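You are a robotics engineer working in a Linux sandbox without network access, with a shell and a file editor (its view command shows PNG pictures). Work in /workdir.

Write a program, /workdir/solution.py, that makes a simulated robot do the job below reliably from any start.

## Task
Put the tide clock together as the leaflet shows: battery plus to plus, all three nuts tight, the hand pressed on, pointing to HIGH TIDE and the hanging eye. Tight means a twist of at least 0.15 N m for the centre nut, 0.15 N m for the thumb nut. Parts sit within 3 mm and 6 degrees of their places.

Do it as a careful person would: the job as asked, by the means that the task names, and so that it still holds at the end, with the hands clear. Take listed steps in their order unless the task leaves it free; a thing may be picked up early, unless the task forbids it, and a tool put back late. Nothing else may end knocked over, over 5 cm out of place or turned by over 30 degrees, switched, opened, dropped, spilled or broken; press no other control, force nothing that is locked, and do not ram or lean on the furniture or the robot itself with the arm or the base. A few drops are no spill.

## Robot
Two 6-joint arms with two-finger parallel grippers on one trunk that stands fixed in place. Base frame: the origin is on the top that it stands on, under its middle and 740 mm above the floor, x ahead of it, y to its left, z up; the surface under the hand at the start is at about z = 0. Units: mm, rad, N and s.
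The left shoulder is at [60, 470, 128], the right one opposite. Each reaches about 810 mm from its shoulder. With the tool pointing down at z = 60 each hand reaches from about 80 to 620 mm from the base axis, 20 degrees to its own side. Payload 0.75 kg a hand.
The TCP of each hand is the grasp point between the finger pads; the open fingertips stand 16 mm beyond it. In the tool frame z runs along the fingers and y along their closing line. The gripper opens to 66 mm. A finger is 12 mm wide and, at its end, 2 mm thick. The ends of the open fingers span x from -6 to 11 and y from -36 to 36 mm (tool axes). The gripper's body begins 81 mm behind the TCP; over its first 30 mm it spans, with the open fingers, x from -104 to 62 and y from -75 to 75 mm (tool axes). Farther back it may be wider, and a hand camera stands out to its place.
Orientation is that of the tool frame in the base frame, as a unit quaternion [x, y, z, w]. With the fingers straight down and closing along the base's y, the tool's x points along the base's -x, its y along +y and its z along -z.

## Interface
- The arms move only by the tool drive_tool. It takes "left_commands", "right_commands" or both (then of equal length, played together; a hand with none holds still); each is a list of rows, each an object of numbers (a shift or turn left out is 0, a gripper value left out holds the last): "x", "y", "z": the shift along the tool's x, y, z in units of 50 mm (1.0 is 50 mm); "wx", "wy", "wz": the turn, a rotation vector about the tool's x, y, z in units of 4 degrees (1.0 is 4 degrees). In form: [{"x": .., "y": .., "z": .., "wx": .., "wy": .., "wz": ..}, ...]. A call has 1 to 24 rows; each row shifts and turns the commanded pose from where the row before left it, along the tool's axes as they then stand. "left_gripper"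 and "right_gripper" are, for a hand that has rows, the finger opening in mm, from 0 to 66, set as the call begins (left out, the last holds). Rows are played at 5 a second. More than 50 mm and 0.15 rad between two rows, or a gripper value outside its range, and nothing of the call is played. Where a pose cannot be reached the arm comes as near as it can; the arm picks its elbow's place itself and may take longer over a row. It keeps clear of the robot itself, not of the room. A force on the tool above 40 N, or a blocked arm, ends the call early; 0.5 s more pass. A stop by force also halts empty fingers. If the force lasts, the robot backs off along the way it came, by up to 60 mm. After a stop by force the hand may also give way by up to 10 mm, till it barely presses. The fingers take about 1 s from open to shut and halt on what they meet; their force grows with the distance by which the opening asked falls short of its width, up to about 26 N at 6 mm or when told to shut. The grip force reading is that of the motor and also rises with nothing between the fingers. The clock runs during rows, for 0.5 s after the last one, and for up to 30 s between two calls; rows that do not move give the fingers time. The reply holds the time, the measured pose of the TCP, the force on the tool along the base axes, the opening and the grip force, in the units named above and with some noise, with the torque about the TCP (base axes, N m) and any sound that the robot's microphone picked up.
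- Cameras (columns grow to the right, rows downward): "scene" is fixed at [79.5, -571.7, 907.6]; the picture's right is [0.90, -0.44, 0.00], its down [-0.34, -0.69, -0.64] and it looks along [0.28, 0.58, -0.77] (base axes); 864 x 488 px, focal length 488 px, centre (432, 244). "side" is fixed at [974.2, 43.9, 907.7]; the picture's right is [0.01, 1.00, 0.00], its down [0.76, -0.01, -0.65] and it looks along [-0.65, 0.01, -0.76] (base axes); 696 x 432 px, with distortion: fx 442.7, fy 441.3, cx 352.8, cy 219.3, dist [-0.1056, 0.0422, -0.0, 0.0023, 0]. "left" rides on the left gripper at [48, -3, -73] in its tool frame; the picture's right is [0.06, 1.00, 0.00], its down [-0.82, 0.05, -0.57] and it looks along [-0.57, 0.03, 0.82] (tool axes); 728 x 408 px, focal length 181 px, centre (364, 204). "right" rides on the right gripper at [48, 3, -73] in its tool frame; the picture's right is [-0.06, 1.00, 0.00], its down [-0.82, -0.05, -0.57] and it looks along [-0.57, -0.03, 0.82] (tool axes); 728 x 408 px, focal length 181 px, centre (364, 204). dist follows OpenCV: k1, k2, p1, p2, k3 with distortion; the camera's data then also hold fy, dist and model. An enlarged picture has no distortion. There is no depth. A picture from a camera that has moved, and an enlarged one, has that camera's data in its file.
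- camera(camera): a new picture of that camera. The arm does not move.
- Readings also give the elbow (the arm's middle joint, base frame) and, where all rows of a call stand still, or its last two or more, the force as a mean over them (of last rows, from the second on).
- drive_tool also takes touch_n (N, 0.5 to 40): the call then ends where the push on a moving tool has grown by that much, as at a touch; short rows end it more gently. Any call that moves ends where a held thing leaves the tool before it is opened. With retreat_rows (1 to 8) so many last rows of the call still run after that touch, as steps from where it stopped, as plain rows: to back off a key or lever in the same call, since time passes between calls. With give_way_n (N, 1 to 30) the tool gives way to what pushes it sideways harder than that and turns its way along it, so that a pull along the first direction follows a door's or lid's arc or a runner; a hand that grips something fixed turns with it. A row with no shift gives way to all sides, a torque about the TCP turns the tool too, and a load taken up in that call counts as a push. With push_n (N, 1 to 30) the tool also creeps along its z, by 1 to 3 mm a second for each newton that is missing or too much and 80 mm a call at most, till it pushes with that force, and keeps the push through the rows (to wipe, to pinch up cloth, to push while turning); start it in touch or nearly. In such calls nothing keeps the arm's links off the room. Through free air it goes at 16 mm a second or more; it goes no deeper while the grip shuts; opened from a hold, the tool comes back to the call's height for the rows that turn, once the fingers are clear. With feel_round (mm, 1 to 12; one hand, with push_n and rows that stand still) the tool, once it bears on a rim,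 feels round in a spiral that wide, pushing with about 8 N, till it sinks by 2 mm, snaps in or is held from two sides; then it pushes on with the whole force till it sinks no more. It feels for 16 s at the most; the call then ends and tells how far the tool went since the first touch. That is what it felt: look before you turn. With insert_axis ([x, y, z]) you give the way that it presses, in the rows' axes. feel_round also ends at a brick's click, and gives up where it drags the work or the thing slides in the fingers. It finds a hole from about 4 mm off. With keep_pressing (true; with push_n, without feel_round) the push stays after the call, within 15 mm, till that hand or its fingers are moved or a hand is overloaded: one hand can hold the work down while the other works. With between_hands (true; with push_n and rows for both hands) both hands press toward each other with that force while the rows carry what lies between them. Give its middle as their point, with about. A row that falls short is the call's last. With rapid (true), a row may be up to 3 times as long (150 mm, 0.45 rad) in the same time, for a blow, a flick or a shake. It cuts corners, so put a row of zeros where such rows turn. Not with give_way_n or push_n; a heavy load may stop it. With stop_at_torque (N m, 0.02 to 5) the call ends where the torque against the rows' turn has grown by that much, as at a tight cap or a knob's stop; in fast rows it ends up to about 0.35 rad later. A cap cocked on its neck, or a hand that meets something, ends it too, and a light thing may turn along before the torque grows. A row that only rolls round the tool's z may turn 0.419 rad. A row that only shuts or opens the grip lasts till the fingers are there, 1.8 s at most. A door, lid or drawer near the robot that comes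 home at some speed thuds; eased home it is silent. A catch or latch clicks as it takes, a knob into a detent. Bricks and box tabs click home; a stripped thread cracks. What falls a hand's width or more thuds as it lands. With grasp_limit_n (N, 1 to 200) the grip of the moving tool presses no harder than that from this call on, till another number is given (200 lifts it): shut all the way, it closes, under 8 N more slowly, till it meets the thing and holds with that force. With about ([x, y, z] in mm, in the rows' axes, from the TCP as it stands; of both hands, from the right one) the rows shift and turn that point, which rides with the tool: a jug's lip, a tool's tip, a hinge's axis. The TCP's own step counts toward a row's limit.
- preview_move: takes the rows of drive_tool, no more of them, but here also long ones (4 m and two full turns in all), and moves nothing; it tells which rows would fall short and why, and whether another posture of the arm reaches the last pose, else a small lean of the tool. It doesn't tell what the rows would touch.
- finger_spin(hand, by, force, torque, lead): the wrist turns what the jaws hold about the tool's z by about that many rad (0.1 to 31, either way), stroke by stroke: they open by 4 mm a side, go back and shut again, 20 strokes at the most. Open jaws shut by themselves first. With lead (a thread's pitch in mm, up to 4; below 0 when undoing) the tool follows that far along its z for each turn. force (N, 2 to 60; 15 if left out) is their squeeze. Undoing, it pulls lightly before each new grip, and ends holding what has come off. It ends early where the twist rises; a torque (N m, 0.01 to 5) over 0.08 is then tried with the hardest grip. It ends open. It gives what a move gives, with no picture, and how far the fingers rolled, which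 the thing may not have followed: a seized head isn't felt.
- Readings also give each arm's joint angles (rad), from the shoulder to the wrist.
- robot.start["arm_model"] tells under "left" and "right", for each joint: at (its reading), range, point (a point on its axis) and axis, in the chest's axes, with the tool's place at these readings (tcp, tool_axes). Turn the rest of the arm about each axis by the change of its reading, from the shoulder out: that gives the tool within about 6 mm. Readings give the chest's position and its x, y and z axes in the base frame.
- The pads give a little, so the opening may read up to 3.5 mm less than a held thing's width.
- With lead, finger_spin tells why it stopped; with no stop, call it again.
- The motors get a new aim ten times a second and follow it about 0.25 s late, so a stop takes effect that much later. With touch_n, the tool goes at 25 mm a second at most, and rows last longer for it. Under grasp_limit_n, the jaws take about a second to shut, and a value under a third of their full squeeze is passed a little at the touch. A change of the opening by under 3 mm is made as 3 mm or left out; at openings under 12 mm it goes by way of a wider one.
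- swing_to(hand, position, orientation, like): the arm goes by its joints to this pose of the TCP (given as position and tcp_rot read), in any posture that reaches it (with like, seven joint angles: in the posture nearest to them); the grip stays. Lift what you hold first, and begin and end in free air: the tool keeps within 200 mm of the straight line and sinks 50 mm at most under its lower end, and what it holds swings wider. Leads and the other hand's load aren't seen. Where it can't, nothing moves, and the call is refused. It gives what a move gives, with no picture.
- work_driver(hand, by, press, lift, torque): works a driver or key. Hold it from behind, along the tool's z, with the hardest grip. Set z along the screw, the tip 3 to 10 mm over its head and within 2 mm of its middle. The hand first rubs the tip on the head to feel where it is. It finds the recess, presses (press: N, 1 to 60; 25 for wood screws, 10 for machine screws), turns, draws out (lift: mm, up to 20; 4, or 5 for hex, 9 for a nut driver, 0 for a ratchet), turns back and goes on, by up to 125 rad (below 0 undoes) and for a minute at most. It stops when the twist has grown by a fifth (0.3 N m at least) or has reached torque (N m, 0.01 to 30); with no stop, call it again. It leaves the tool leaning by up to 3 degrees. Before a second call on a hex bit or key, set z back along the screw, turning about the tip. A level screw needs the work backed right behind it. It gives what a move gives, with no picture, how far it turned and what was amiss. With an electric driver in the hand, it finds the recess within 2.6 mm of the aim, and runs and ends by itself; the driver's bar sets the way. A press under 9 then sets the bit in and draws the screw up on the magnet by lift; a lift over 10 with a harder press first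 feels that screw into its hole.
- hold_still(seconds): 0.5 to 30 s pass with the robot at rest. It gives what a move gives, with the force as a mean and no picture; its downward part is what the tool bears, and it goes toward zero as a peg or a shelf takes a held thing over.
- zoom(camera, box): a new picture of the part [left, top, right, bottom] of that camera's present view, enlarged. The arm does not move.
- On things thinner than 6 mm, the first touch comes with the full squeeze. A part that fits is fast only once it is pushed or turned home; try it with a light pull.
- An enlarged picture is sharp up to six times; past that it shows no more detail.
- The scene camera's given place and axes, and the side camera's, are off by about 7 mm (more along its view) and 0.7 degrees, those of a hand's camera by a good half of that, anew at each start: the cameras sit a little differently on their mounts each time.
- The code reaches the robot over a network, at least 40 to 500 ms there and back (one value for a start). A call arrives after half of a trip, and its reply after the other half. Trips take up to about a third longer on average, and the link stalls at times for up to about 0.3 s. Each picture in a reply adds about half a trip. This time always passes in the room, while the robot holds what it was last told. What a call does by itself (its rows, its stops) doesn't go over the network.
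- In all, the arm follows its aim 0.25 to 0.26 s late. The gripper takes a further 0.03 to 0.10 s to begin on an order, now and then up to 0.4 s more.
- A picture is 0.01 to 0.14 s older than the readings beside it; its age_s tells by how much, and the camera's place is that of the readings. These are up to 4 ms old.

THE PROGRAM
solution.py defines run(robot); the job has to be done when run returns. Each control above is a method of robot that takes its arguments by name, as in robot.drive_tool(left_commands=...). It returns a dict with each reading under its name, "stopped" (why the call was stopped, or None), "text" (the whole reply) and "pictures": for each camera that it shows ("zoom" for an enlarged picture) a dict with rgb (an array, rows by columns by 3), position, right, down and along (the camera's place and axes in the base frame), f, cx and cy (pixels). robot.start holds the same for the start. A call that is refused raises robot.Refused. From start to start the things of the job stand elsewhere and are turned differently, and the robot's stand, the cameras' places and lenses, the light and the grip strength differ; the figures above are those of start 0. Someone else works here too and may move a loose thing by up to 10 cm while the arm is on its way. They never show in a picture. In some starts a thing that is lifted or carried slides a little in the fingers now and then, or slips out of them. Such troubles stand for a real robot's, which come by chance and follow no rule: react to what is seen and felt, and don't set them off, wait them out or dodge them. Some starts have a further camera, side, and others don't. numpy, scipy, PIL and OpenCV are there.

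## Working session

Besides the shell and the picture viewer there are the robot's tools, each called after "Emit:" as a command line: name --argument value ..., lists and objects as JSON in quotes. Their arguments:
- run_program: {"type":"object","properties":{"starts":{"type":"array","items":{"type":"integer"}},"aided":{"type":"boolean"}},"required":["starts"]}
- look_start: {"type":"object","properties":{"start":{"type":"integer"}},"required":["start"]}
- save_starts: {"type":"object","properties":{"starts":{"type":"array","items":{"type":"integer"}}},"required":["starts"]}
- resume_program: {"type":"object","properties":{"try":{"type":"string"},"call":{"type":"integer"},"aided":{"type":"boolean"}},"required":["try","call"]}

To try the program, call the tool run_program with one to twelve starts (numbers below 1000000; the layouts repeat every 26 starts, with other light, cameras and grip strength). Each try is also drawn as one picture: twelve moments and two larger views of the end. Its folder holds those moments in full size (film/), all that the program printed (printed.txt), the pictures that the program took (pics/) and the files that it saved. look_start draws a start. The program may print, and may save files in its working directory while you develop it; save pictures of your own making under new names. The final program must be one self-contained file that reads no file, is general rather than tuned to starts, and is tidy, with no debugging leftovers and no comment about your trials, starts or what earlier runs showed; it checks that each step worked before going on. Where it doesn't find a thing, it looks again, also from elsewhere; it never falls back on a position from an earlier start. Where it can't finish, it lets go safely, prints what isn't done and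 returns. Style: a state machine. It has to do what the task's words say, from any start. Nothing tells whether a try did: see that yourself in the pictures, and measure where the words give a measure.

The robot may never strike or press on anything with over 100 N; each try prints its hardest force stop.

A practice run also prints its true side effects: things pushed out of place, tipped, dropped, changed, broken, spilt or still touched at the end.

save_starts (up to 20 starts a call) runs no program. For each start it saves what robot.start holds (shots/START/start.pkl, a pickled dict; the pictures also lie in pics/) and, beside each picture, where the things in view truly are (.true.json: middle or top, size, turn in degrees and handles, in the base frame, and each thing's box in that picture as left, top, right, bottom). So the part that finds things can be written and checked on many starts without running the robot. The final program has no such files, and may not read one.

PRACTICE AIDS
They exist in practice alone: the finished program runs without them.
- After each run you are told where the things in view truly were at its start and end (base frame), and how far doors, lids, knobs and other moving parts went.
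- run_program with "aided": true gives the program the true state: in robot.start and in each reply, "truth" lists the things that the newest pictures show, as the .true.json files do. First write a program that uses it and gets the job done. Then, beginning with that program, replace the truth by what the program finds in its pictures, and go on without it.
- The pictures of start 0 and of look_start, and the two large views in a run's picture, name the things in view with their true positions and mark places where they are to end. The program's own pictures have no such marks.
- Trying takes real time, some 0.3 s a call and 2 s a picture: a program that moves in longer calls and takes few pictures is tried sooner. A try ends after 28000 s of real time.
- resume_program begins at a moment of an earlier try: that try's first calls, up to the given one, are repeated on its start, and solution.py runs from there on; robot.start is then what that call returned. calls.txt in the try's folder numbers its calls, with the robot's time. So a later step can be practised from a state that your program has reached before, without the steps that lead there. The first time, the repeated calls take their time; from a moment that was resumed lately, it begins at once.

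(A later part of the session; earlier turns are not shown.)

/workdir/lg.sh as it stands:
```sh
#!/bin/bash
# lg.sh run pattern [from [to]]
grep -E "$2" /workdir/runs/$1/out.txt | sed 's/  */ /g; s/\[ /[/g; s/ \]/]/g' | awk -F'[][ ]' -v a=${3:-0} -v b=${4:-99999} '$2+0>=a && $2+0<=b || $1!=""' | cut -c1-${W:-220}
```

Emit:
run_program --starts '[130,131,132,133,134,135,136,137,138,139,140,141]' --aided true

```text
start 130: the program ran to its end; ended at 1807 s after 790 calls; force stops 0; side effects: none; picture: runs/030_start130/film.png
truly, at the start (base frame, mm): tide clock back middle [344.0, 102.0, 35.0], turned -88.0 degrees; clock movement middle [254.0, 509.0, 30.0], turned -166.0 degrees; tide dial middle [385.0, 340.0, 26.0], turned -90.0 degrees; porthole rim middle [360.0, -149.0, 27.0], turned -180.0 degrees; battery middle [348.0, 264.0, 15.0], turned 18.0 degrees; centre nut middle [357.0, -56.0, 14.0], turned 81.0 degrees; clock hand middle [527.0, 487.0, 6.0], turned -89.0 degrees; thumb nut middle [182.0, -159.0, 7.0], turned -150.0 degrees; thumb nut middle [198.0, -306.0, 15.0], turned 95.0 degrees; porthole board middle [323.0, -188.0, 4.0], turned -93.0 degrees; movement board middle [335.0, 360.0, 10.0], turned -90.0 degrees; tide clock leaflet middle [593.0, 115.0, 133.0], turned -86.0 degrees
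truly, at the end (base frame, mm): tide clock back middle [338.0, 105.0, 35.0], turned -88.0 degrees; clock movement middle [340.0, 105.0, 43.0], turned -89.0 degrees; tide dial middle [331.0, 104.0, 43.0], turned -89.0 degrees; porthole rim middle [332.0, 104.0, 37.0], turned -88.0 degrees; battery middle [302.0, 103.0, 29.0], turned -88.0 degrees; centre nut middle [331.0, 105.0, 54.0], turned -109.0 degrees; clock hand middle [343.0, 105.0, 67.0], turned -88.0 degrees; thumb nut middle [333.0, 35.0, 62.0], turned 62.0 degrees; thumb nut middle [328.0, 173.0, 63.0], turned -51.0 degrees; movement board middle [335.0, 360.0, 10.0], turned -90.0 degrees; porthole board middle [323.0, -188.0, 4.0], turned -93.0 degrees
truly, parts that move: radio tuning knob turns from 0 (shut) to 270 (open) degrees: 0 at the start, 0 to 0 on the way, 0 at the end
CARRY: injected drop movement rise
ALIGN: injected drop centre nut align
CARRY: injected drop hand rise
CARRY: injected drop thumb nut rise
CARRY: injected drop thumb nut rise
The tide clock is put together.
calls 790 t 1806 END None

start 131: the program ran to its end; ended at 2406 s after 920 calls; force stops 0; side effects: none; picture: runs/030_start131/film.png
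truly, at the start (base frame, mm): tide clock back middle [265.0, 37.0, 35.0], turned -91.0 degrees; clock movement middle [318.0, 473.0, 31.0], turned -133.0 degrees; tide dial middle [343.0, 306.0, 26.0], turned -92.0 degrees; porthole rim middle [325.0, -165.0, 27.0], turned 146.0 degrees; battery middle [114.0, 243.0, 7.0], turned -57.0 degrees; centre nut middle [41.0, -72.0, 6.0], turned -162.0 degrees; clock hand middle [344.0, 195.0, 14.0], turned 97.0 degrees; thumb nut middle [90.0, -157.0, 7.0], turned -13.0 degrees; thumb nut middle [159.0, -167.0, 15.0], turned -91.0 degrees; movement board middle [294.0, 328.0, 10.0], turned -92.0 degrees; porthole board middle [285.0, -210.0, 4.0], turned -90.0 degrees; toy piano key C5 middle [782.0, -449.0, 119.0], slid to -0.0 (shut 0.0, open 8.0); toy piano key C5 sharp middle [796.0, -408.0, 125.0], slid to -0.0 (shut 0.0, open 8.0); toy piano key D5 middle [810.0, -449.0, 119.0], slid to -0.0 (shut 0.0, open 8.0); tide clock leaflet middle [550.0, 50.0, 133.0], turned -90.0 degrees; toy piano key D5 sharp middle [824.0, -408.0, 125.0], slid to -0.0 (shut 0.0, open 8.0)
truly, at the end (base frame, mm): tide clock back middle [266.0, 32.0, 35.0], turned -95.0 degrees; clock movement middle [267.0, 32.0, 43.0], turned -95.0 degrees; tide dial middle [258.0, 32.0, 43.0], turned -97.0 degrees; porthole rim middle [258.0, 33.0, 37.0], turned 86.0 degrees; battery middle [229.0, 35.0, 29.0], turned -94.0 degrees; centre nut middle [258.0, 33.0, 54.0], turned 145.0 degrees; clock hand middle [270.0, 32.0, 67.0], turned -94.0 degrees; thumb nut middle [264.0, 102.0, 63.0], turned 107.0 degrees; thumb nut middle [252.0, -36.0, 62.0], turned -29.0 degrees; movement board middle [294.0, 328.0, 10.0], turned -92.0 degrees;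 porthole board middle [285.0, -210.0, 4.0], turned -90.0 degrees
truly, parts that move: toy piano key C5 slides from 0 (shut) to 8 (open) mm: -0 at the start, -0 to -0 on the way, -0 at the end; toy piano key C5 sharp slides from 0 (shut) to 8 (open) mm: -0 at the start, -0 to -0 on the way, -0 at the end; toy piano key D5 slides from 0 (shut) to 8 (open) mm: -0 at the start, -0 to -0 on the way, -0 at the end; toy piano key D5 sharp slides from 0 (shut) to 8 (open) mm: -0 at the start, -0 to -0 on the way, -0 at the end
CARRY: injected drop movement mid
ALIGN: the left arm was stopped: stopped in row 11 (left hand): the held thing left the tool; the
CARRY: injected drop hand mid
The tide clock is put together.
calls 920 t 2406 END None

start 132: the program ran to its end; ended at 2073 s after 904 calls; force stops 0; side effects: none; picture: runs/030_start132/film.png
truly, at the start (base frame, mm): tide clock back middle [305.0, 100.0, 35.0], turned -90.0 degrees; clock movement middle [279.0, 454.0, 33.0], turned 38.0 degrees; tide dial middle [394.0, 346.0, 26.0], turned -91.0 degrees; porthole rim middle [300.0, -214.0, 27.0], turned -12.0 degrees; battery middle [320.0, 263.0, 15.0], turned 41.0 degrees; centre nut middle [300.0, -39.0, 14.0], turned -64.0 degrees; clock hand middle [459.0, 414.0, 14.0], turned -63.0 degrees; thumb nut middle [532.0, -161.0, 7.0], turned -109.0 degrees; thumb nut middle [476.0, -155.0, 9.0], turned -35.0 degrees; porthole board middle [335.0, -160.0, 4.0], turned -90.0 degrees; movement board middle [344.0, 367.0, 10.0], turned -91.0 degrees; tide clock leaflet middle [600.0, 100.0, 133.0], turned -90.0 degrees
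truly, at the end (base frame, mm): tide clock back middle [298.0, 104.0, 35.0], turned -94.0 degrees; clock movement middle [300.0, 104.0, 43.0], turned -94.0 degrees; tide dial middle [291.0, 104.0, 43.0], turned -96.0 degrees; porthole rim middle [291.0, 105.0, 37.0], turned -94.0 degrees; battery middle [262.0, 106.0, 29.0], turned -94.0 degrees; centre nut middle [291.0, 105.0, 54.0], turned 85.0 degrees; clock hand middle [303.0, 104.0, 67.0], turned -94.0 degrees; thumb nut middle [286.0, 36.0, 62.0], turned 95.0 degrees; thumb nut middle [295.0, 173.0, 63.0], turned 56.0 degrees; movement board middle [344.0, 367.0, 10.0], turned -91.0 degrees; porthole board middle [335.0, -160.0, 4.0], turned -90.0 degrees
truly, parts that move: toy piano key C5 sharp slides from 0 (shut) to 8 (open) mm: -0 at the start, -0 to -0 on the way, -0 at the end; toy piano key C5 slides from 0 (shut) to 8 (open) mm: -0 at the start, -0 to -0 on the way, -0 at the end; toy piano key D5 sharp slides from 0 (shut) to 8 (open) mm: -0 at the start, -0 to -0 on the way, -0 at the end; toy piano key D5 slides from 0 (shut) to 8 (open) mm: -0 at the start, -0 to -0 on the way, -0 at the end
CARRY: injected drop battery rise
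PLAN_PICK: neither hand can get at the battery
CARRY: injected drop dial mid
PICK: the left arm was stopped: stopped in row 8 (left hand): the held thing left the tool; the 
PLAN_PICK: neither hand can get at the thumb nut
PLAN_PICK: neither hand can get at the thumb nut
CARRY: injected drop thumb nut rise
The tide clock is put together.
calls 904 t 2072 END None

start 133: the program ran to its end; ended at 2412 s after 986 calls; force stops 0; side effects: none; picture: runs/030_start133/film.png
truly, at the start (base frame, mm): tide clock back middle [337.0, 134.0, 35.0], turned -96.0 degrees; clock movement middle [348.0, 537.0, 31.0], turned -27.0 degrees; tide dial middle [386.0, 370.0, 26.0], turned -90.0 degrees; porthole rim middle [352.0, -218.0, 27.0], turned 2.0 degrees; battery middle [196.0, 308.0, 13.0], turned -168.0 degrees; centre nut middle [318.0, 8.0, 6.0], turned -72.0 degrees; clock hand middle [253.0, 504.0, 14.0], turned 97.0 degrees; thumb nut middle [181.0, -161.0, 10.0], turned 48.0 degrees; thumb nut middle [557.0, -147.0, 7.0], turned -78.0 degrees; movement board middle [336.0, 390.0, 10.0], turned -90.0 degrees; porthole board middle [321.0, -173.0, 4.0], turned -88.0 degrees; tide clock leaflet middle [596.0, 111.0, 133.0], turned -93.0 degrees
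truly, at the end (base frame, mm): tide clock back middle [335.0, 138.0, 35.0], turned -96.0 degrees; clock movement middle [336.0, 138.0, 43.0], turned -96.0 degrees; tide dial middle [327.0, 138.0, 43.0], turned -95.0 degrees; porthole rim middle [327.0, 140.0, 37.0], turned -96.0 degrees; battery middle [299.0, 142.0, 29.0], turned -96.0 degrees; centre nut middle [327.0, 139.0, 54.0], turned 74.0 degrees; clock hand middle [339.0, 138.0, 67.0], turned -95.0 degrees; thumb nut middle [335.0, 208.0, 63.0], turned -32.0 degrees; thumb nut middle [320.0, 71.0, 62.0], turned 81.0 degrees; movement board middle [336.0, 390.0, 10.0], turned -90.0 degrees; porthole board middle [321.0, -173.0, 4.0], turned -88.0 degrees
truly, parts that move: toy piano key C5 sharp slides from 0 (shut) to 8 (open) mm: -0 at the start, -0 to -0 on the way, -0 at the end; toy piano key C5 slides from 0 (shut) to 8 (open) mm: -0 at the start, -0 to -0 on the way, -0 at the end; toy piano key D5 sharp slides from 0 (shut) to 8 (open) mm: -0 at the start, -0 to -0 on the way, -0 at the end; toy piano key D5 slides from 0 (shut) to 8 (open) mm: -0 at the start, -0 to -0 on the way, -0 at the end
CARRY: injected drop battery mid
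LAY_DOWN: the left arm was stopped: stopped in row 21 (left hand): the held thing left the tool; the
CARRY: injected drop centre nut mid
PICK: the right arm was stopped: stopped in row 9 (right hand): the held thing left the tool; th
CARRY: injected drop thumb nut mid
The tide clock is put together.
calls 986 t 2412 END None

start 134: the program ran to its end; ended at 2196 s after 960 calls; force stops 0; side effects: none; picture: runs/030_start134/film.png
truly, at the start (base frame, mm): tide clock back middle [305.0, 100.0, 35.0], turned -90.0 degrees; clock movement middle [250.0, 478.0, 33.0], turned -122.0 degrees; tide dial middle [385.0, 340.0, 26.0], turned -90.0 degrees; porthole rim middle [338.0, -205.0, 27.0], turned 25.0 degrees; battery middle [321.0, 257.0, 15.0], turned 150.0 degrees; centre nut middle [327.0, -26.0, 10.0], turned -18.0 degrees; clock hand middle [397.0, 482.0, 14.0], turned -80.0 degrees; thumb nut middle [465.0, 38.0, 7.0], turned 34.0 degrees; thumb nut middle [55.0, -108.0, 7.0], turned -140.0 degrees; movement board middle [335.0, 360.0, 10.0], turned -90.0 degrees; porthole board middle [298.0, -165.0, 4.0], turned -93.0 degrees; tide clock leaflet middle [595.0, 75.0, 133.0], turned -90.0 degrees; toy piano key C5 middle [832.0, -399.0, 119.0], slid to -0.0 (shut 0.0, open 8.0)
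truly, at the end (base frame, mm): tide clock back middle [303.0, 98.0, 35.0], turned -91.0 degrees; clock movement middle [304.0, 98.0, 43.0], turned -91.0 degrees; tide dial middle [295.0, 98.0, 43.0], turned -90.0 degrees; porthole rim middle [295.0, 98.0, 37.0], turned -91.0 degrees; battery middle [266.0, 99.0, 29.0], turned -92.0 degrees; centre nut middle [295.0, 98.0, 54.0], turned 106.0 degrees; clock hand middle [307.0, 98.0, 67.0], turned -90.0 degrees; thumb nut middle [294.0, 29.0, 62.0], turned -67.0 degrees; thumb nut middle [296.0, 167.0, 63.0], turned 164.0 degrees; movement board middle [335.0, 360.0, 10.0], turned -90.0 degrees; porthole board middle [298.0, -165.0, 4.0], turned -93.0 degrees
truly, parts that move: toy piano key C5 slides from 0 (shut) to 8 (open) mm: -0 at the start, -0 to -0 on the way, -0 at the end; radio tuning knob turns from 0 (shut) to 270 (open) degrees: 0 at the start, 0 to 0 on the way, 0 at the end
CARRY: injected drop battery mid
CARRY: injected drop dial mid
CARRY: injected drop centre nut rise
CARRY: injected drop rim mid
The tide clock is put together.
calls 960 t 2196 END None

start 135: the program ran to its end; ended at 1746 s after 772 calls; force stops 0; side effects: none; picture: runs/030_start135/film.png
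truly, at the start (base frame, mm): tide clock back middle [305.0, 100.0, 35.0], turned -90.0 degrees; clock movement middle [296.0, 450.0, 33.0], turned -140.0 degrees; tide dial middle [385.0, 340.0, 26.0], turned -90.0 degrees; porthole rim middle [382.0, -120.0, 27.0], turned 40.0 degrees; battery middle [304.0, 236.0, 15.0], turned 95.0 degrees; centre nut middle [183.0, -53.0, 10.0], turned 88.0 degrees; clock hand middle [500.0, 416.0, 6.0], turned 177.0 degrees; thumb nut middle [448.0, 26.0, 7.0], turned -176.0 degrees; thumb nut middle [224.0, -277.0, 15.0], turned -178.0 degrees; movement board middle [335.0, 360.0, 10.0], turned -90.0 degrees; porthole board middle [330.0, -151.0, 4.0], turned -84.0 degrees
truly, at the end (base frame, mm): tide clock back middle [302.0, 102.0, 35.0], turned -89.0 degrees; clock movement middle [303.0, 102.0, 43.0], turned -89.0 degrees; tide dial middle [294.0, 101.0, 43.0], turned -89.0 degrees; porthole rim middle [295.0, 102.0, 37.0], turned -89.0 degrees; battery middle [265.0, 101.0, 29.0], turned -89.0 degrees; centre nut middle [294.0, 101.0, 54.0], turned -15.0 degrees; clock hand middle [306.0, 102.0, 67.0], turned -89.0 degrees; thumb nut middle [295.0, 32.0, 62.0], turned -60.0 degrees; thumb nut middle [293.0, 170.0, 63.0], turned 44.0 degrees; movement board middle [335.0, 360.0, 10.0], turned -90.0 degrees; porthole board middle [330.0, -151.0, 4.0], turned -84.0 degrees
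The tide clock is put together.
calls 772 t 1746 END None

start 136: the program ran to its end; ended at 1858 s after 775 calls; force stops 0; side effects: none; picture: runs/030_start136/film.png
truly, at the start (base frame, mm): tide clock back middle [305.0, 100.0, 35.0], turned -90.0 degrees; clock movement middle [202.0, 471.0, 30.0], turned 124.0 degrees; tide dial middle [395.0, 350.0, 26.0], turned -92.0 degrees; porthole rim middle [371.0, -189.0, 27.0], turned 99.0 degrees; battery middle [111.0, 294.0, 7.0], turned -96.0 degrees; centre nut middle [143.0, -36.0, 6.0], turned -39.0 degrees; clock hand middle [381.0, 501.0, 14.0], turned -56.0 degrees; thumb nut middle [149.0, -105.0, 7.0], turned -52.0 degrees; thumb nut middle [458.0, -31.0, 15.0], turned 32.0 degrees; movement board middle [346.0, 372.0, 10.0], turned -92.0 degrees; porthole board middle [351.0, -148.0, 4.0], turned -91.0 degrees; tide clock leaflet middle [599.0, 118.0, 133.0], turned -89.0 degrees
truly, at the end (base frame, mm): tide clock back middle [298.0, 109.0, 35.0], turned -92.0 degrees; clock movement middle [299.0, 109.0, 43.0], turned -93.0 degrees; tide dial middle [290.0, 109.0, 43.0], turned -93.0 degrees; porthole rim middle [291.0, 109.0, 37.0], turned -92.0 degrees; battery middle [261.0, 110.0, 29.0], turned -92.0 degrees; centre nut middle [290.0, 109.0, 54.0], turned 131.0 degrees; clock hand middle [302.0, 109.0, 67.0], turned -92.0 degrees; thumb nut middle [287.0, 40.0, 62.0], turned 72.0 degrees; thumb nut middle [293.0, 178.0, 63.0], turned 76.0 degrees; movement board middle [346.0, 372.0, 10.0], turned -92.0 degrees; porthole board middle [351.0, -148.0, 4.0], turned -91.0 degrees
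ALIGN: the left arm was stopped: stopped in row 11 (left hand): the held thing left the tool; the
CARRY: injected drop hand mid
ALIGN: injected drop thumb nut align
The tide clock is put together.
calls 775 t 1858 END None

start 137: the program ran to its end; ended at 2042 s after 818 calls; force stops 0; side effects: none; picture: runs/030_start137/film.png
truly, at the start (base frame, mm): tide clock back middle [320.0, 95.0, 35.0], turned -92.0 degrees; clock movement middle [288.0, 516.0, 29.0], turned -95.0 degrees; tide dial middle [385.0, 340.0, 26.0], turned -90.0 degrees; porthole rim middle [350.0, -131.0, 27.0], turned -164.0 degrees; battery middle [224.0, 370.0, 15.0], turned -54.0 degrees; centre nut middle [286.0, -29.0, 14.0], turned -46.0 degrees; clock hand middle [272.0, 394.0, 14.0], turned -179.0 degrees; thumb nut middle [188.0, -301.0, 11.0], turned -66.0 degrees; thumb nut middle [171.0, -146.0, 15.0], turned 114.0 degrees; movement board middle [335.0, 360.0, 10.0], turned -90.0 degrees; porthole board middle [301.0, -155.0, 4.0], turned -88.0 degrees; toy piano key C5 middle [832.0, -399.0, 119.0], slid to -0.0 (shut 0.0, open 8.0)
truly, at the end (base frame, mm): tide clock back middle [311.0, 97.0, 35.0], turned -94.0 degrees; clock movement middle [313.0, 97.0, 43.0], turned -93.0 degrees; tide dial middle [304.0, 97.0, 43.0], turned -93.0 degrees; porthole rim middle [304.0, 98.0, 37.0], turned -94.0 degrees; battery middle [275.0, 100.0, 29.0], turned -93.0 degrees; centre nut middle [304.0, 97.0, 54.0], turned 111.0 degrees; clock hand middle [316.0, 97.0, 67.0], turned -94.0 degrees; thumb nut middle [308.0, 167.0, 63.0], turned -99.0 degrees; thumb nut middle [299.0, 29.0, 62.0], turned -137.0 degrees; movement board middle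 [335.0, 360.0, 10.0], turned -90.0 degrees; porthole board middle [301.0, -155.0, 4.0], turned -88.0 degrees
truly, parts that move: toy piano key C5 slides from 0 (shut) to 8 (open) mm: -0 at the start, -0 to -0 on the way, -0 at the end
CARRY: injected drop dial mid
CARRY: injected drop hand rise
CARRY: injected drop thumb nut mid
The tide clock is put together.
calls 818 t 2042 END None

start 138: the program ran to its end; ended at 1847 s after 789 calls; force stops 0; side effects: none; picture: runs/030_start138/film.png
truly, at the start (base frame, mm): tide clock back middle [311.0, 78.0, 35.0], turned -86.0 degrees; clock movement middle [331.0, 473.0, 33.0], turned 180.0 degrees; tide dial middle [385.0, 340.0, 26.0], turned -90.0 degrees; porthole rim middle [347.0, -204.0, 27.0], turned -81.0 degrees; battery middle [206.0, 328.0, 15.0], turned -59.0 degrees; centre nut middle [144.0, 4.0, 6.0], turned -38.0 degrees; clock hand middle [325.0, 571.0, 6.0], turned -86.0 degrees; thumb nut middle [218.0, -118.0, 15.0], turned 122.0 degrees; thumb nut middle [150.0, -147.0, 7.0], turned -162.0 degrees; movement board middle [335.0, 360.0, 10.0], turned -90.0 degrees; porthole board middle [331.0, -168.0, 4.0], turned -91.0 degrees; toy piano key C5 middle [832.0, -399.0, 119.0], slid to -0.0 (shut 0.0, open 8.0)
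truly, at the end (base frame, mm): tide clock back middle [308.0, 81.0, 35.0], turned -86.0 degrees; clock movement middle [309.0, 81.0, 43.0], turned -86.0 degrees; tide dial middle [301.0, 80.0, 43.0], turned -88.0 degrees; porthole rim middle [301.0, 80.0, 37.0], turned 94.0 degrees; battery middle [272.0, 79.0, 29.0], turned -87.0 degrees; centre nut middle [300.0, 81.0, 54.0], turned 107.0 degrees; clock hand middle [312.0, 82.0, 67.0], turned -86.0 degrees; thumb nut middle [296.0, 150.0, 63.0], turned -36.0 degrees; thumb nut middle [305.0, 12.0, 62.0], turned -44.0 degrees; movement board middle [335.0, 360.0, 10.0], turned -90.0 degrees; porthole board middle [331.0, -168.0, 4.0], turned -91.0 degrees
truly, parts that move: toy piano key C5 slides from 0 (shut) to 8 (open) mm: -0 at the start, -0 to -0 on the way, -0 at the end
CARRY: injected drop centre nut rise
The tide clock is put together.
calls 789 t 1847 END None

start 139: the program ran to its end; ended at 1801 s after 742 calls; force stops 0; side effects: none; picture: runs/030_start139/film.png
truly, at the start (base frame, mm): tide clock back middle [316.0, 37.0, 35.0], turned -91.0 degrees; clock movement middle [331.0, 512.0, 29.0], turned -138.0 degrees; tide dial middle [356.0, 331.0, 26.0], turned -85.0 degrees; porthole rim middle [379.0, -201.0, 27.0], turned -88.0 degrees; battery middle [216.0, 327.0, 15.0], turned 4.0 degrees; centre nut middle [305.0, -77.0, 14.0], turned -15.0 degrees; clock hand middle [290.0, 419.0, 14.0], turned 128.0 degrees; thumb nut middle [237.0, -213.0, 15.0], turned -30.0 degrees; thumb nut middle [56.0, -174.0, 7.0], turned 17.0 degrees; movement board middle [305.0, 346.0, 10.0], turned -85.0 degrees; porthole board middle [334.0, -202.0, 4.0], turned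 -88.0 degrees; toy piano key C5 middle [832.0, -449.0, 119.0], slid to -0.0 (shut 0.0, open 8.0)
truly, at the end (base frame, mm): tide clock back middle [319.0, 34.0, 35.0], turned -96.0 degrees; clock movement middle [320.0, 33.0, 43.0], turned -96.0 degrees; tide dial middle [312.0, 35.0, 43.0], turned -96.0 degrees; porthole rim middle [311.0, 34.0, 37.0], turned -96.0 degrees; battery middle [283.0, 37.0, 29.0], turned -96.0 degrees; centre nut middle [311.0, 34.0, 54.0], turned 150.0 degrees; clock hand middle [323.0, 33.0, 67.0], turned -95.0 degrees; thumb nut middle [305.0, -34.0, 62.0], turned 79.0 degrees; thumb nut middle [319.0, 103.0, 63.0], turned -169.0 degrees; movement board middle [305.0, 346.0, 10.0], turned -85.0 degrees; porthole board middle [334.0, -202.0, 4.0], turned -88.0 degrees
truly, parts that move: toy piano key C5 slides from 0 (shut) to 8 (open) mm: -0 at the start, -0 to -0 on the way, -0 at the end
CARRY: injected drop hand mid
The tide clock is put together.
calls 742 t 1801 END None

start 140: the program ran to its end; ended at 2185 s after 834 calls; force stops 0; side effects: none; picture: runs/030_start140/film.png
truly, at the start (base frame, mm): tide clock back middle [346.0, 96.0, 35.0], turned -94.0 degrees; clock movement middle [376.0, 575.0, 25.0], turned 12.0 degrees; tide dial middle [385.0, 340.0, 26.0], turned -90.0 degrees; porthole rim middle [383.0, -158.0, 27.0], turned -92.0 degrees; battery middle [140.0, -10.0, 7.0], turned -78.0 degrees; centre nut middle [288.0, -80.0, 14.0], turned -174.0 degrees; clock hand middle [211.0, 549.0, 6.0], turned -11.0 degrees; thumb nut middle [196.0, -236.0, 10.0], turned 118.0 degrees; thumb nut middle [197.0, -168.0, 9.0], turned 70.0 degrees; movement board middle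 [335.0, 360.0, 10.0], turned -90.0 degrees; porthole board middle [338.0, -157.0, 4.0], turned -92.0 degrees; tide clock leaflet middle [600.0, 100.0, 133.0], turned -90.0 degrees
truly, at the end (base frame, mm): tide clock back middle [331.0, 94.0, 35.0], turned -108.0 degrees; clock movement middle [331.0, 94.0, 43.0], turned -108.0 degrees; tide dial middle [323.0, 97.0, 43.0], turned -109.0 degrees; porthole rim middle [323.0, 97.0, 37.0], turned -108.0 degrees; battery middle [296.0, 106.0, 29.0], turned -108.0 degrees; centre nut middle [323.0, 97.0, 54.0], turned -38.0 degrees; clock hand middle [334.0, 93.0, 67.0], turned -107.0 degrees; thumb nut middle [196.0, -236.0, 10.0], turned 118.0 degrees; thumb nut middle [301.0, 31.0, 62.0], turned 102.0 degrees; movement board middle [335.0, 360.0, 10.0], turned -90.0 degrees; porthole board middle [338.0, -157.0, 4.0], turned -92.0 degrees
ALIGN: the left arm was stopped: stopped in row 12 (left hand): the held thing left the tool; the
PICK: the left arm was stopped: stopped in row 6 (left hand): the held thing left the tool; the 
PICK: the right arm was stopped: stopped in row 6 (right hand): the held thing left the tool; th
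TIGHTEN: the left arm was stopped: stopped in row 6 (left hand): the held thing left the tool; the 
Not done: thumb nut, thumb nut.
calls 834 t 2185 END thumb nut

start 141: the program ran to its end; ended at 2232 s after 928 calls; force stops 0; side effects: none; picture: runs/030_start141/film.png
truly, at the start (base frame, mm): tide clock back middle [311.0, 92.0, 35.0], turned -93.0 degrees; clock movement middle [249.0, 451.0, 33.0], turned 82.0 degrees; tide dial middle [388.0, 348.0, 26.0], turned -91.0 degrees; porthole rim middle [371.0, -135.0, 27.0], turned 52.0 degrees; battery middle [376.0, 267.0, 15.0], turned 156.0 degrees; centre nut middle [173.0, 0.0, 6.0], turned 141.0 degrees; clock hand middle [413.0, 445.0, 14.0], turned -177.0 degrees; thumb nut middle [194.0, -127.0, 9.0], turned -49.0 degrees; thumb nut middle [212.0, -271.0, 15.0], turned -25.0 degrees; movement board middle [338.0, 369.0, 10.0], turned -91.0 degrees; porthole board middle [335.0, -160.0, 4.0], turned -90.0 degrees; tide clock leaflet middle [593.0, 112.0, 133.0], turned -91.0 degrees; toy piano key C5 middle [832.0, -399.0, 119.0], slid to -0.0 (shut 0.0, open 8.0)
truly, at the end (base frame, mm): tide clock back middle [303.0, 95.0, 35.0], turned -94.0 degrees; clock movement middle [304.0, 95.0, 43.0], turned -94.0 degrees; tide dial middle [295.0, 95.0, 43.0], turned -95.0 degrees; porthole rim middle [295.0, 95.0, 37.0], turned -94.0 degrees; battery middle [266.0, 98.0, 29.0], turned -95.0 degrees; centre nut middle [295.0, 96.0, 54.0], turned -26.0 degrees; clock hand middle [307.0, 95.0, 67.0], turned -94.0 degrees; thumb nut middle [290.0, 27.0, 62.0], turned 142.0 degrees; thumb nut middle [300.0, 165.0, 63.0], turned -175.0 degrees; movement board middle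 [338.0, 369.0, 10.0], turned -91.0 degrees; porthole board middle [335.0, -160.0, 4.0], turned -90.0 degrees
truly, parts that move: toy piano key C5 slides from 0 (shut) to 8 (open) mm: -0 at the start, -0 to -0 on the way, -0 at the end
ALIGN: the left hand met something
CARRY: injected drop centre nut mid
CARRY: injected drop hand rise
ALIGN: injected drop thumb nut align
The tide clock is put together.
calls 928 t 2232 END None
```

```bash
cd /workdir && W=170 ./lg.sh 030_start140 'STATE|==|TROUBLE|plan |inspect' | tail -70
```

```text
[592 1518] ===== SCREW thumbnut cpu 342
[596 1530] ===== SCREW thumbnut cpu 342
[600 1542] ===== SCREW thumbnut cpu 342
[601 1542] ===== TIGHTEN thumbnut cpu 343
[625 1588] ===== LOCATE_BACK thumbnut cpu 343
[630 1598] inspect back [333.41 106.66 0.12 -5.59 0.] marks [0.7] [[339, 97, 35, -97]]
[630 1598] ===== CHOOSE thumbnut cpu 358
[630 1598] ===== LOCATE thumbnut cpu 358
[634 1618] inspect thumb nut [326.32 37.41 56.21 87.19 0.] marks [0.67] [[196, -236, 10, 118], [324, 29, 62, 153]] off [-0.31 -0.61 0.1 0. 0. 2.78] [[339, 97, 35, -97]]
[634 1618] ===== CHECK thumbnut cpu 362
[634 1618] ===== SCREW thumbnut cpu 362
[637 1629] ===== TIGHTEN thumbnut cpu 362
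[655 1661] ===== LOCATE_BACK thumbnut cpu 362
[659 1667] inspect back [332.69 107.7 0.41 -6.51 0.] marks [0.71] [[339, 98, 35, -98]]
[659 1667] ===== CHOOSE thumbnut cpu 375
[659 1667] ===== LOCATE thumbnut cpu 375
[663 1685] inspect thumb nut [324.23 38.43 55.69 78.4 0.] marks [0.76] [[196, -236, 10, 118], [321, 30, 62, 119]] off [-0.56 -0.78 -0.73 0. 0. -5.09] [[339, 98, 35, -98]]
[663 1685] ===== CHECK thumbnut cpu 377
[663 1685] ===== SCREW thumbnut cpu 377
[667 1695] ===== TIGHTEN thumbnut cpu 378
[685 1731] ===== LOCATE_BACK thumbnut cpu 378
[689 1739] inspect back [332.68 107.15 0.18 -7.27 0.] marks [0.73] [[339, 97, 35, -98]]
[689 1739] ===== CHOOSE thumbnut cpu 394
[689 1739] ===== LOCATE thumbnut cpu 394
[693 1760] inspect thumb nut [323.89 38.3 56.31 6.15 0.] marks [0.59] [[196, -236, 10, 118], [321, 30, 62, 113]] off [-0.01 -0.42 0.13 0. 0. -1.58] [[339, 97, 35, -98]]
[693 1760] ===== CHECK thumbnut cpu 414
[693 1760] ===== SCREW thumbnut cpu 414
[697 1788] ===== TIGHTEN thumbnut cpu 415
[713 1822] ===== LOCATE_BACK thumbnut cpu 415
[717 1830] inspect back [332.55 107.14 -0.12 -7.11 0.] marks [0.67] [[339, 97, 35, -98]]
[717 1830] ===== CHOOSE thumbnut cpu 430
[717 1830] ===== LOCATE thumbnut cpu 430
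[721 1850] inspect thumb nut [323.78 38.1 55.94 -136.02 0.] marks [0.61] [[196, -236, 10, 118], [321, 30, 62, 113]] off [-0.16 -0.59 0.05 0. 0. 6.09] [[339, 97, 35, -98]]
[721 1850] ===== CHECK thumbnut cpu 434
[721 1850] ===== SCREW thumbnut cpu 434
[725 1862] ===== TIGHTEN thumbnut cpu 435
[741 1896] ===== LOCATE_BACK thumbnut cpu 435
[745 1904] inspect back [332.44 107.19 0.15 -7.37 0.] marks [0.72] [[338, 97, 35, -99]]
[745 1904] ===== CHOOSE thumbnut cpu 450
[745 1904] ===== LOCATE thumbnut cpu 450
[749 1924] inspect thumb nut [323.11 38.1 55.78 -137.71 0.] marks [0.57] [[196, -236, 10, 118], [320, 30, 62, 112]] off [-0.4 -0.72 -0.36 0. 0. 4.66] [[338, 97, 35, -99]]
[749 1924] ===== CHECK thumbnut cpu 467
[749 1924] ===== SCREW thumbnut cpu 467
[753 1949] ===== TIGHTEN thumbnut cpu 467
[766 1974] ===== LOCATE_BACK thumbnut cpu 467
[770 1982] inspect back [332.36 107.09 0.33 -7.48 0.] marks [0.68] [[338, 97, 35, -99]]
[770 1982] ===== CHOOSE thumbnut cpu 482
[770 1982] ===== LOCATE thumbnut cpu 482
[774 2002] inspect thumb nut [323.1 38.07 55.6 -128.76 0.] marks [0.71] [[196, -236, 10, 118], [320, 30, 62, 112]] off [-0.2 -0.63 -0.73 0. 0. -1.28] [[338, 97, 35, -99]]
[774 2002] ===== CHECK thumbnut cpu 485
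[774 2002] ===== SCREW thumbnut cpu 486
[778 2014] ===== TIGHTEN thumbnut cpu 486
[792 2044] ===== LOCATE_BACK thumbnut cpu 486
[797 2053] inspect back [332.29 107.06 0.27 -7.52 0.] marks [0.71] [[338, 97, 35, -99]]
[797 2053] ===== CHOOSE thumbnut cpu 500
[797 2053] ===== LOCATE thumbnut cpu 500
[801 2072] inspect thumb nut [322.9 37.89 55.55 89.65 0.] marks [0.58] [[196, -236, 10, 118], [320, 30, 62, 113]] off [-0.25 -0.81 -0.72 0. 0. 7.17] [[338, 97, 35, -99]]
[801 2072] ===== CHECK thumbnut cpu 517
[801 2072] ===== SCREW thumbnut cpu 517
[804 2096] ===== TIGHTEN thumbnut cpu 517
[816 2121] TROUBLE the left arm was stopped: stopped in row 6 (left hand): the held thing left the tool; the commanded pose is now the measured one
[816 2121] ===== RECOVER thumbnut cpu 518
[820 2128] ===== LOCATE_BACK thumbnut cpu 518
[825 2135] inspect back [324.7 105.32 0.15 -17.07 0.] marks [0.66] [[331, 94, 35, -108]]
[825 2135] ===== CHOOSE thumbnut cpu 533
[825 2135] ===== LOCATE thumbnut cpu 533
[829 2155] inspect thumb nut [304.24 38.98 55.53 97.88 0.] marks [0.59] [[196, -236, 10, 118], [301, 31, 62, 102]] off [-0.09 -0.43 -0.62 0. 0. -5.05] [[331, 94, 35, -108
[829 2155] ===== CHECK thumbnut cpu 550
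[829 2155] ===== SCREW thumbnut cpu 550
[832 2179] ===== TIGHTEN thumbnut cpu 551
```

```bash
cd /workdir && W=190 ./lg.sh 030_start132 'TROUBLE|plan |inspect (battery|thumb)|INJECT' | head -50
```

```text
[81 197] inspect battery [313.02 259.38 14.59 41.54 90.] marks [0.56] [[320, 263, 15, 41]]
[81 197] plan battery direct 0.56 left lean 0 30 [259.25 97.38 29. -90.33 90.]
[89 219] load battery 0.77 change [0.9 0.15 -0.19 -0.1 -0.77 0.22] vs plan [-0.17 -0.03 1.24 -0.48 -0.81 0.07] w 12.6
[90 222] INJECT battery rise [312.88 258.67 76.49 41.36 89.29]
[92 224] TROUBLE injected drop battery rise
[104 247] inspect battery [313.38 256.58 11.21 44.9 90.] marks [0.62] [[321, 261, 15, 46]]
[104 247] TROUBLE neither hand can get at the battery
[115 277] inspect battery [313.52 258.26 15.08 45.13 90.] marks [0.7] [[321, 261, 15, 46]]
[115 277] plan battery direct 0.56 left lean 0 30 [259.16 97.3 28.9 -90.36 90.]
[124 302] load battery 0.77 change [0.84 0.28 -0.09 -0.04 -0.81 0.07] vs plan [-1.41 0.11 0.25 0.09 -1.15 -0.15] w 12.6
[127 309] load battery 0.7 change [-0.98 -0.04 -0.11 -0.1 2.53 5.23] vs plan [-1.81 -1.02 -0.59 -5.14 1.38 -0.3] w 12.6
[131 317] load battery 0.88 change [0.11 0.04 0. 0.24 0.02 -0.02] vs plan [-1.82 -0.97 -0.48 -5.11 1.42 -0.06] w 12.6
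[136 322] load battery 0.85 change [0.22 -0.09 0.21 0.1 0.19 -0.07] vs plan [-2.06 -1.02 -0.24 -5.05 1.61 0.04] w 12.6
[151 348] inspect battery [258.61 98.23 29.2 -90.37 90.] marks [0.82] [[267, 101, 29, -90]] off [0.02 0.26 0.09 -0. -0. 0.08] [[304, 101, 35, -90]]
[155 358] plan movement direct 0.37 left lean 0 60 [287.59 97.75 18.11 -0.44 0.]
[163 381] load movement 0.77 change [-0.46 0.65 -1.16 0.17 0.2 0.13] vs plan [-0.53 0.07 1.43 0.29 0.05 0.01] w 42.8
[166 388] load movement 0.61 change [0.5 -0.03 -2.7 0.29 -3.63 -0.01] vs plan [-1.66 0.22 3.73 0.58 3.68 0.03] w 42.8
[170 396] load movement 0.68 change [-0.1 0. 0.49 -0.43 2.1 0.06] vs plan [-0.84 0.02 3.46 0.15 1.58 -0.03] w 42.8
[174 400] load movement 0.6 change [0.24 0.04 0.08 0.05 -0.53 -0.01] vs plan [-0.84 0.01 3.32 0.2 2.11 -0.01] w 42.8
[190 454] plan dial direct 0.13 left lean 0 35.8 [287.69 97.95 37.94 -0.52 0.]
[198 473] load dial 0.96 change [0.32 0.46 -0.37 -0.16 0.11 0.18] vs plan [-0.22 0.06 0.58 0.13 0.08 -0.12] w 18.7
[199 475] INJECT dial mid [363.77 217.62 116.15 -1.48 1.73]
[201 478] TROUBLE injected drop dial mid
[210 499] plan dial direct 0.25 left lean 0 35.8 [287.64 97.78 38.07 -0.51 0.]
[217 518] TROUBLE the left arm was stopped: stopped in row 8 (left hand): the held thing left the tool; the commanded pose is now the measured one
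[230 544] plan dial direct 0.27 left lean 0 35.8 [287.77 97.84 37.91 -0.53 0.]
[238 562] load dial 0.95 change [0.52 0.27 -0.16 0.17 0.13 0.15] vs plan [-0.83 -0.02 0.21 -0.12 0.32 -0.28] w 18.7
[240 566] load dial 0.95 change [0.02 0.01 -0.02 -0.02 -0.03 -0.03] vs plan [-0.83 0. 0.24 -0.11 0.29 -0.25] w 18.4
[244 573] load dial 0.95 change [0.01 0. 0. 0. 0.05 -0.] vs plan [-0.86 0.01 0.23 -0.1 0.33 -0.25] w 18.4
[252 582] load dial 0.89 change [0.01 -0.01 0.02 -0.01 -0.04 -0.] vs plan [-0.86 0. 0.22 -0.11 0.3 -0.24] w 18.4
[270 620] plan centre nut direct 0.65 left lean 0 37.9 [287.33 97.9 49.13 134.49 0.]
[279 642] load centre nut 0.86 change [-0.02 1.18 -0.11 -0.15 -0.43 0.] vs plan [0.1 0.04 0.19 0.11 0.49 -0.14] w 21.8
[282 651] load centre nut 0.9 change [0.14 -0.07 0.06 -0.22 -0.45 -0.01] vs plan [0.08 0.03 0.14 0.01 0.98 -0.12] w 21.8
[286 658] load centre nut 0.92 change [0.21 -0.03 0.28 -0.02 -0.39 -0.02] vs plan [0.16 0.03 -0.13 0.09 1.37 -0.11] w 21.8
[291 663] load centre nut 0.9 change [-0.02 0.01 -0.29 -0.08 -0.52 -0.] vs plan [-0.04 0.05 0.18 0.15 1.89 -0.1] w 21.8
[296 677] load centre nut 0.89 change [-0.05 0.05 0.39 0.3 -0.42 0.] vs plan [-0.23 0.15 -0.2 0.55 2.22 -0.11] w 21.8
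[425 944] plan hand direct 0.22 left lean 0 30 [285.88 99.23 61.03 -1.28 0.]
[433 961] load hand 0.91 change [-0.7 -0.6 -0.26 -0.21 0.38 0.54] vs plan [0.15 0.03 -0.97 -0. 0.56 -0.62] w 12.9
[435 966] load hand 0.88 change [0.06 -0. -0.08 -0.04 0.13 0.03] vs plan [0.05 0.04 -0.89 0.04 0.69 -0.65] w 12.9
[440 975] load hand 0.74 change [-0.14 -0.15 0.31 -5.64 0.02 -0.03] vs plan [0.2 1.71 -1.1 5.68 0.68 -0.65] w 12.9
[461 1014] plan rim direct 2.07 right lean -10 19.5 [286.1 98.99 18.52 -1. 0.]
[469 1031] load rim 0.91 change [-0.53 -1.22 -1.9 -0.46 1.36 -0.9] vs plan [-0.34 -0.11 -0.02 1.15 -0.11 1.8] w 2.7
[471 1036] load rim 0.94 change [-0.18 -0.08 -0.27 -0.07 0.33 0.07] vs plan [-0.46 -0.07 -0.06 1.48 -0.03 1.8] w 2.7
[475 1043] load rim 0.95 change [-0.01 -0.04 0.01 -0.1 0.1 -0.03] vs plan [-0.42 0.01 -0.18 1.61 -0.07 1.85] w 2.7
[483 1052] load rim 0.73 change [0.21 -0.18 0.79 -0.01 -0.48 -0.21] vs plan [-0.25 -0.2 -0.58 1.15 -0.3 1.97] w 2.7
[502 1098] inspect thumb nut [525.34 -164.52 -0.61 -167.98 17.31] marks [0.53] [[532, -161, 7, -109], [476, -155, 9, -35]]
[502 1098] TROUBLE neither hand can get at the thumb nut
[516 1149] inspect thumb nut [525.14 -164.29 -0.74 -133.55 17.06] marks [0.55] [[532, -161, 7, -109], [476, -155, 9, -35]]
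[516 1149] TROUBLE neither hand can get at the thumb nut
[530 1200] inspect thumb nut [521.28 -166.09 0.33 -1.5 0.] marks [0.86] [[532, -161, 7, -109], [476, -155, 9, -35]]
```

```bash
cd /workdir && W=170 ./lg.sh 030_start140 'twist|grip|bear |TIGHTEN|roll' 596 835
```

```text
[596 1530] roll -5.5 38.0 tip [-4.71 -69.47 59.36] F [-0.9 1.6 -0.7] Mz 0.02 lag -12 w 38.2 
[599 1538] roll 4.71 0.0 tip [-3.76 -69.65 60.96] F [0. 1.5 2.8] Mz 0.04 lag 8 w 21.3 
[600 1542] roll -4.71 38.0 tip [-4.93 -69.98 58.88] F [-1.2 1.4 0.8] Mz 0.03 lag -11 w 38.2 
[601 1542] ===== TIGHTEN thumbnut cpu 343
[603 1547] grip 0 21.4
[604 1548] stage bear tip [-5.01 -66.27 60.36] [-0.7 2.4 4.1]
[605 1550] stage bear tip [-5. -66.37 60.26] [-1.1 1.3 13.6]
[605 1550] bear 12.0 tip [-5. -66.37 60.26] F [-1.1 1.3 13.6] Mz -0.07 lag -3 w 21.4 
[606 1552] twist 0.16 tip [-4.47 -66.28 60.21] F [-1.7 2.9 12.1] Mz 0.01 lag 2 w 21.4 
[607 1553] twist 0.22 tip [-3.58 -66.32 60.2] F [-0.6 1.8 10.8] Mz 0.05 lag 4 w 21.4 
[608 1555] twist 0.28 tip [-2.96 -66.49 60.19] F [0.4 -0.5 14.] Mz 0.03 lag 2 w 21.4 
[609 1557] twist 0.34 tip [-2.28 -67.18 60.08] F [0.9 0.8 11.6] Mz 0.05 lag 7 w 21.4 
[610 1559] twist 0.36 tip [-1.16 -68.38 59.75] F [2.7 -2.1 13.8] Mz 0.0 lag 2 w 21.4 
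[611 1561] twist 0.43 tip [-0.99 -69.93 59.69] F [0.2 0. 9.2] Mz 0.07 lag 10 w 21.4 
[612 1563] twist 0.34 tip [-1.39 -71. 59.77] F [0.2 1.5 10.3] Mz 0.02 lag 7 w 21.4 
[613 1566] twist 0.4 tip [-1.96 -71.95 59.79] F [-0.8 1.6 8.8] Mz 0.04 lag 11 w 21.4 
[614 1567] twist 0.38 tip [-3.03 -72.93 59.36] F [0.1 0.2 10.1] Mz 0.03 lag 10 w 21.4 
[615 1569] twist 0.39 tip [-4.39 -73.08 59.2] F [1.3 0.1 13.] Mz 0.02 lag 4 w 21.4 
[616 1572] twist 0.4 tip [-5.67 -73.17 59.1] F [2.5 -2.4 15.2] Mz -0.02 lag 2 w 21.4 
[617 1574] twist 0.45 tip [-6.97 -72.25 59.19] F [3.4 -2.8 16.2] Mz 0.04 lag 3 w 21.4 
[618 1576] twist 0.38 tip [-7.67 -71.48 58.75] F [0.4 -2.3 15.6] Mz 0.04 lag 4 w 21.4 
[619 1578] twist 0.38 tip [-8.12 -69.9 58.74] F [0.8 -3. 17.2] Mz 0.0 lag 1 w 21.4 
[620 1580] twist 0.43 tip [-7.63 -68.64 58.75] F [1.6 -3.1 15.6] Mz 0.04 lag 2 w 21.4 
[621 1582] twist 0.38 tip [-6.95 -67.38 58.36] F [1.9 -2. 16.2] Mz 0.03 lag 7 w 21.4 
[623 1584] grip 32 32.3
[625 1588] grip 66 65.9
[636 1629] grip 38 38.1
[637 1629] ===== TIGHTEN thumbnut cpu 362
[640 1637] grip 0 21.4
[641 1638] stage bear tip [-0.48 -65.56 59.66] [-0.7 3. 8.3]
[642 1640] stage bear tip [-0.48 -65.56 59.56] [2.2 -1.5 13.3]
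[642 1640] bear 12.0 tip [-0.48 -65.56 59.56] F [2.2 -1.5 13.3] Mz -0.01 lag -3 w 21.4 
[643 1642] twist 0.16 tip [0.02 -65.51 59.56] F [0.3 1.9 7.9] Mz 0.07 lag 4 w 21.4 
[644 1643] twist 0.22 tip [0.93 -65.62 59.55] F [0.3 0.3 8.3] Mz 0.17 lag 12 w 21.4 
[645 1645] twist 0.21 tip [1.81 -65.75 59.13] F [0.5 1.4 6.8] Mz 0.27 lag 15 w 21.4 
[647 1648] twist 0.16 tip [2.93 -65.56 58.79] F [0.3 0.7 7.8] Mz 0.23 lag 12 w 22.2 
[649 1651] twist 0.18 tip [3.73 -65.62 58.07] F [0.2 0.1 7.4] Mz 0.21 lag 10 w 22.9 
[650 1653] twist 0.16 tip [4.02 -66.49 57.27] F [1. 0.3 5.] Mz 0.14 lag 9 w 22.7 
[651 1655] twist 0.25 tip [3.21 -67.1 56.47] F [-1.2 2.4 5.9] Mz 0.02 lag 0 w 21.4 
[653 1657] grip 32 32.3
[655 1661] grip 66 65.9
[666 1695] grip 38 38.1
[667 1695] ===== TIGHTEN thumbnut cpu 378
[673 1713] grip 0 21.4
[674 1714] stage bear tip [-2.23 -65.81 58.95] [2.1 -1.4 11.7]
[675 1716] stage bear tip [-2.24 -65.71 58.86] [-2. 2.6 8.5]
[676 1718] stage bear tip [-2.23 -65.81 58.85] [0.2 2.5 14.2]
[676 1718] bear 12.0 tip [-2.23 -65.81 58.85] F [0.2 2.5 14.2] Mz -0.07 lag -6 w 21.4 
[677 1719] twist 0.16 tip [-1.9 -65.14 58.58] F [0.4 1. 14.4] Mz 0.25 lag 25 w 21.4 
[679 1722] twist 0.16 tip [-1.17 -63.43 57.71] F [-0.2 2.7 13.9] Mz 0.24 lag 19 w 22.2 
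[681 1726] twist 0.17 tip [0.45 -62.01 57.03] F [-0.6 4.8 11.1] Mz 0.16 lag 8 w 22.7 
[683 1728] grip 34 33.8
[685 1731] grip 66 65.8
[696 1788] grip 38 37.8
[697 1788] ===== TIGHTEN thumbnut cpu 415
[703 1806] grip 0 21.4
[704 1808] stage bear tip [-0.92 -66.38 60.23] [-0.1 1.3 4.4]
[705 1809] stage bear tip [-0.91 -66.48 60.03] [-0.1 0.4 11.2]
[706 1811] stage bear tip [-1.1 -66.28 59.66] [-1.3 2.2 11.7]
[707 1812] stage bear tip [-1.08 -66.34 59.48] [1.6 -2. 14.4]
[707 1812] bear 12.0 tip [-1.08 -66.34 59.48] F [1.6 -2. 14.4] Mz -0.09 lag -6 w 21.4 
[708 1814] twist 0.16 tip [-0.46 -65.94 58.28] F [1.9 -1.1 14.7] Mz 0.19 lag 14 w 21.9 
[709 1816] twist 0.19 tip [0.19 -65.05 55.53] F [-0.9 2.4 10.5] Mz 0.09 lag 7 w 22.7 
[711 1818] grip 34 33.8
[713 1822] grip 66 65.8
[724 1862] grip 38 37.8
[725 1862] ===== TIGHTEN thumbnut cpu 435
[731 1880] grip 0 21.9
[732 1882] stage bear tip [-1.64 -66.24 59.6] [-0.6 2.5 5.2]
[733 1883] stage bear tip [-1.64 -66.24 59.4] [-0.2 2.2 8.8]
[734 1885] stage bear tip [-1.65 -66.24 59.2] [2. -2.3 11.8]
[734 1885] bear 12.0 tip [-1.65 -66.24 59.2] F [2. -2.3 11.8] Mz -0.13 lag -8 w 21.8 
[735 1886] twist 0.16 tip [-1.15 -65.94 58.58] F [2.5 -3.2 13.4] Mz 0.23 lag 19 w 21.6 
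[737 1890] twist 0.18 tip [-0.59 -64.54 56.63] F [1.3 0.3 9.6] Mz 0.15 lag 11 w 22.6 
[739 1892] grip 34 33.6
[741 1896] grip 66 65.6
[752 1949] grip 38 37.6
[753 1949] ===== TIGHTEN thumbnut cpu 467
[757 1960] grip 0 22.2
[758 1962] stage bear tip [-1.51 -66.25 59.49] [2.2 -3. 7.4]
[759 1963] stage bear tip [-1.76 -66.21 58.57] [4. -4.7 14.5]
[759 1963] bear 12.0 tip [-1.76 -66.21 58.57] F [4. -4.7 14.5] Mz -0.15 lag -10 w 22.2 
[760 1965] twist 0.16 tip [-1.34 -64.93 57.52] F [0.2 1.7 7.8] Mz 0.07 lag 5 w 21.3 
[761 1967] twist 0.22 tip [-0.26 -62.83 57.18] F [-0.6 6.4 8.7] Mz 0.25 lag 17 w 22.4 
[764 1970] grip 33 33.3
[766 1974] grip 66 65.9
[777 2014] grip 38 38.1
[778 2014] ===== TIGHTEN thumbnut cpu 486
[784 2031] grip 0 22.4
[785 2033] stage bear tip [-1.42 -66.63 58.58] [-0.3 1.5 5.6]
[786 2034] stage bear tip [-1.7 -66.78 58.08] [2. -3. 10.8]
[787 2036] stage bear tip [-1.78 -66.67 57.61] [1.7 -2.1 10.9]
[788 2038] stage bear tip [-1.65 -66.45 56.84] [0.3 0. 13.9]
[788 2038] bear 12.0 tip [-1.65 -66.45 56.84] F [0.3 0. 13.9] Mz -0.06 lag -6 w 22.2 
[790 2040] grip 33 33.3
[792 2044] grip 66 65.9
[803 2096] grip 38 38.1
[804 2096] ===== TIGHTEN thumbnut cpu 517
[808 2107] grip 0 22.6
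[809 2109] stage bear tip [-0.96 -66.16 58.94] [1.6 -1.6 13.6]
[809 2109] bear 12.0 tip [-0.96 -66.16 58.94] F [1.6 -1.6 13.6] Mz 0.02 lag 0 w 22.6 
[810 2111] twist 0.16 tip [-0.38 -65.59 58.65] F [-1.6 3.6 6.1] Mz 0.23 lag 13 w 22.9 
[812 2114] twist 0.18 tip [0.46 -65.52 58.16] F [3.2 -2.6 9.4] Mz 0.05 lag 9 w 22.7 
[813 2116] twist 0.28 tip [2.14 -65.3 57.9] F [-0.9 3.6 4.2] Mz 0.15 lag 14 w 21.3 
[814 2117] twist 0.24 tip [3.12 -64.95 57.52] F [3. -2.1 5.3] Mz 0.2 lag 16 w 22.4 
[815 2119] twist 0.18 tip [3.69 -65.21 57.22] F [1. 1.3 2.8] Mz 0.13 lag 16 w 22.6 
[818 2123] grip 11 11.0
[820 2128] grip 66 65.4
[831 2179] grip 38 37.4
[832 2179] ===== TIGHTEN thumbnut cpu 551
[833 2182] grip 66 65.4
```

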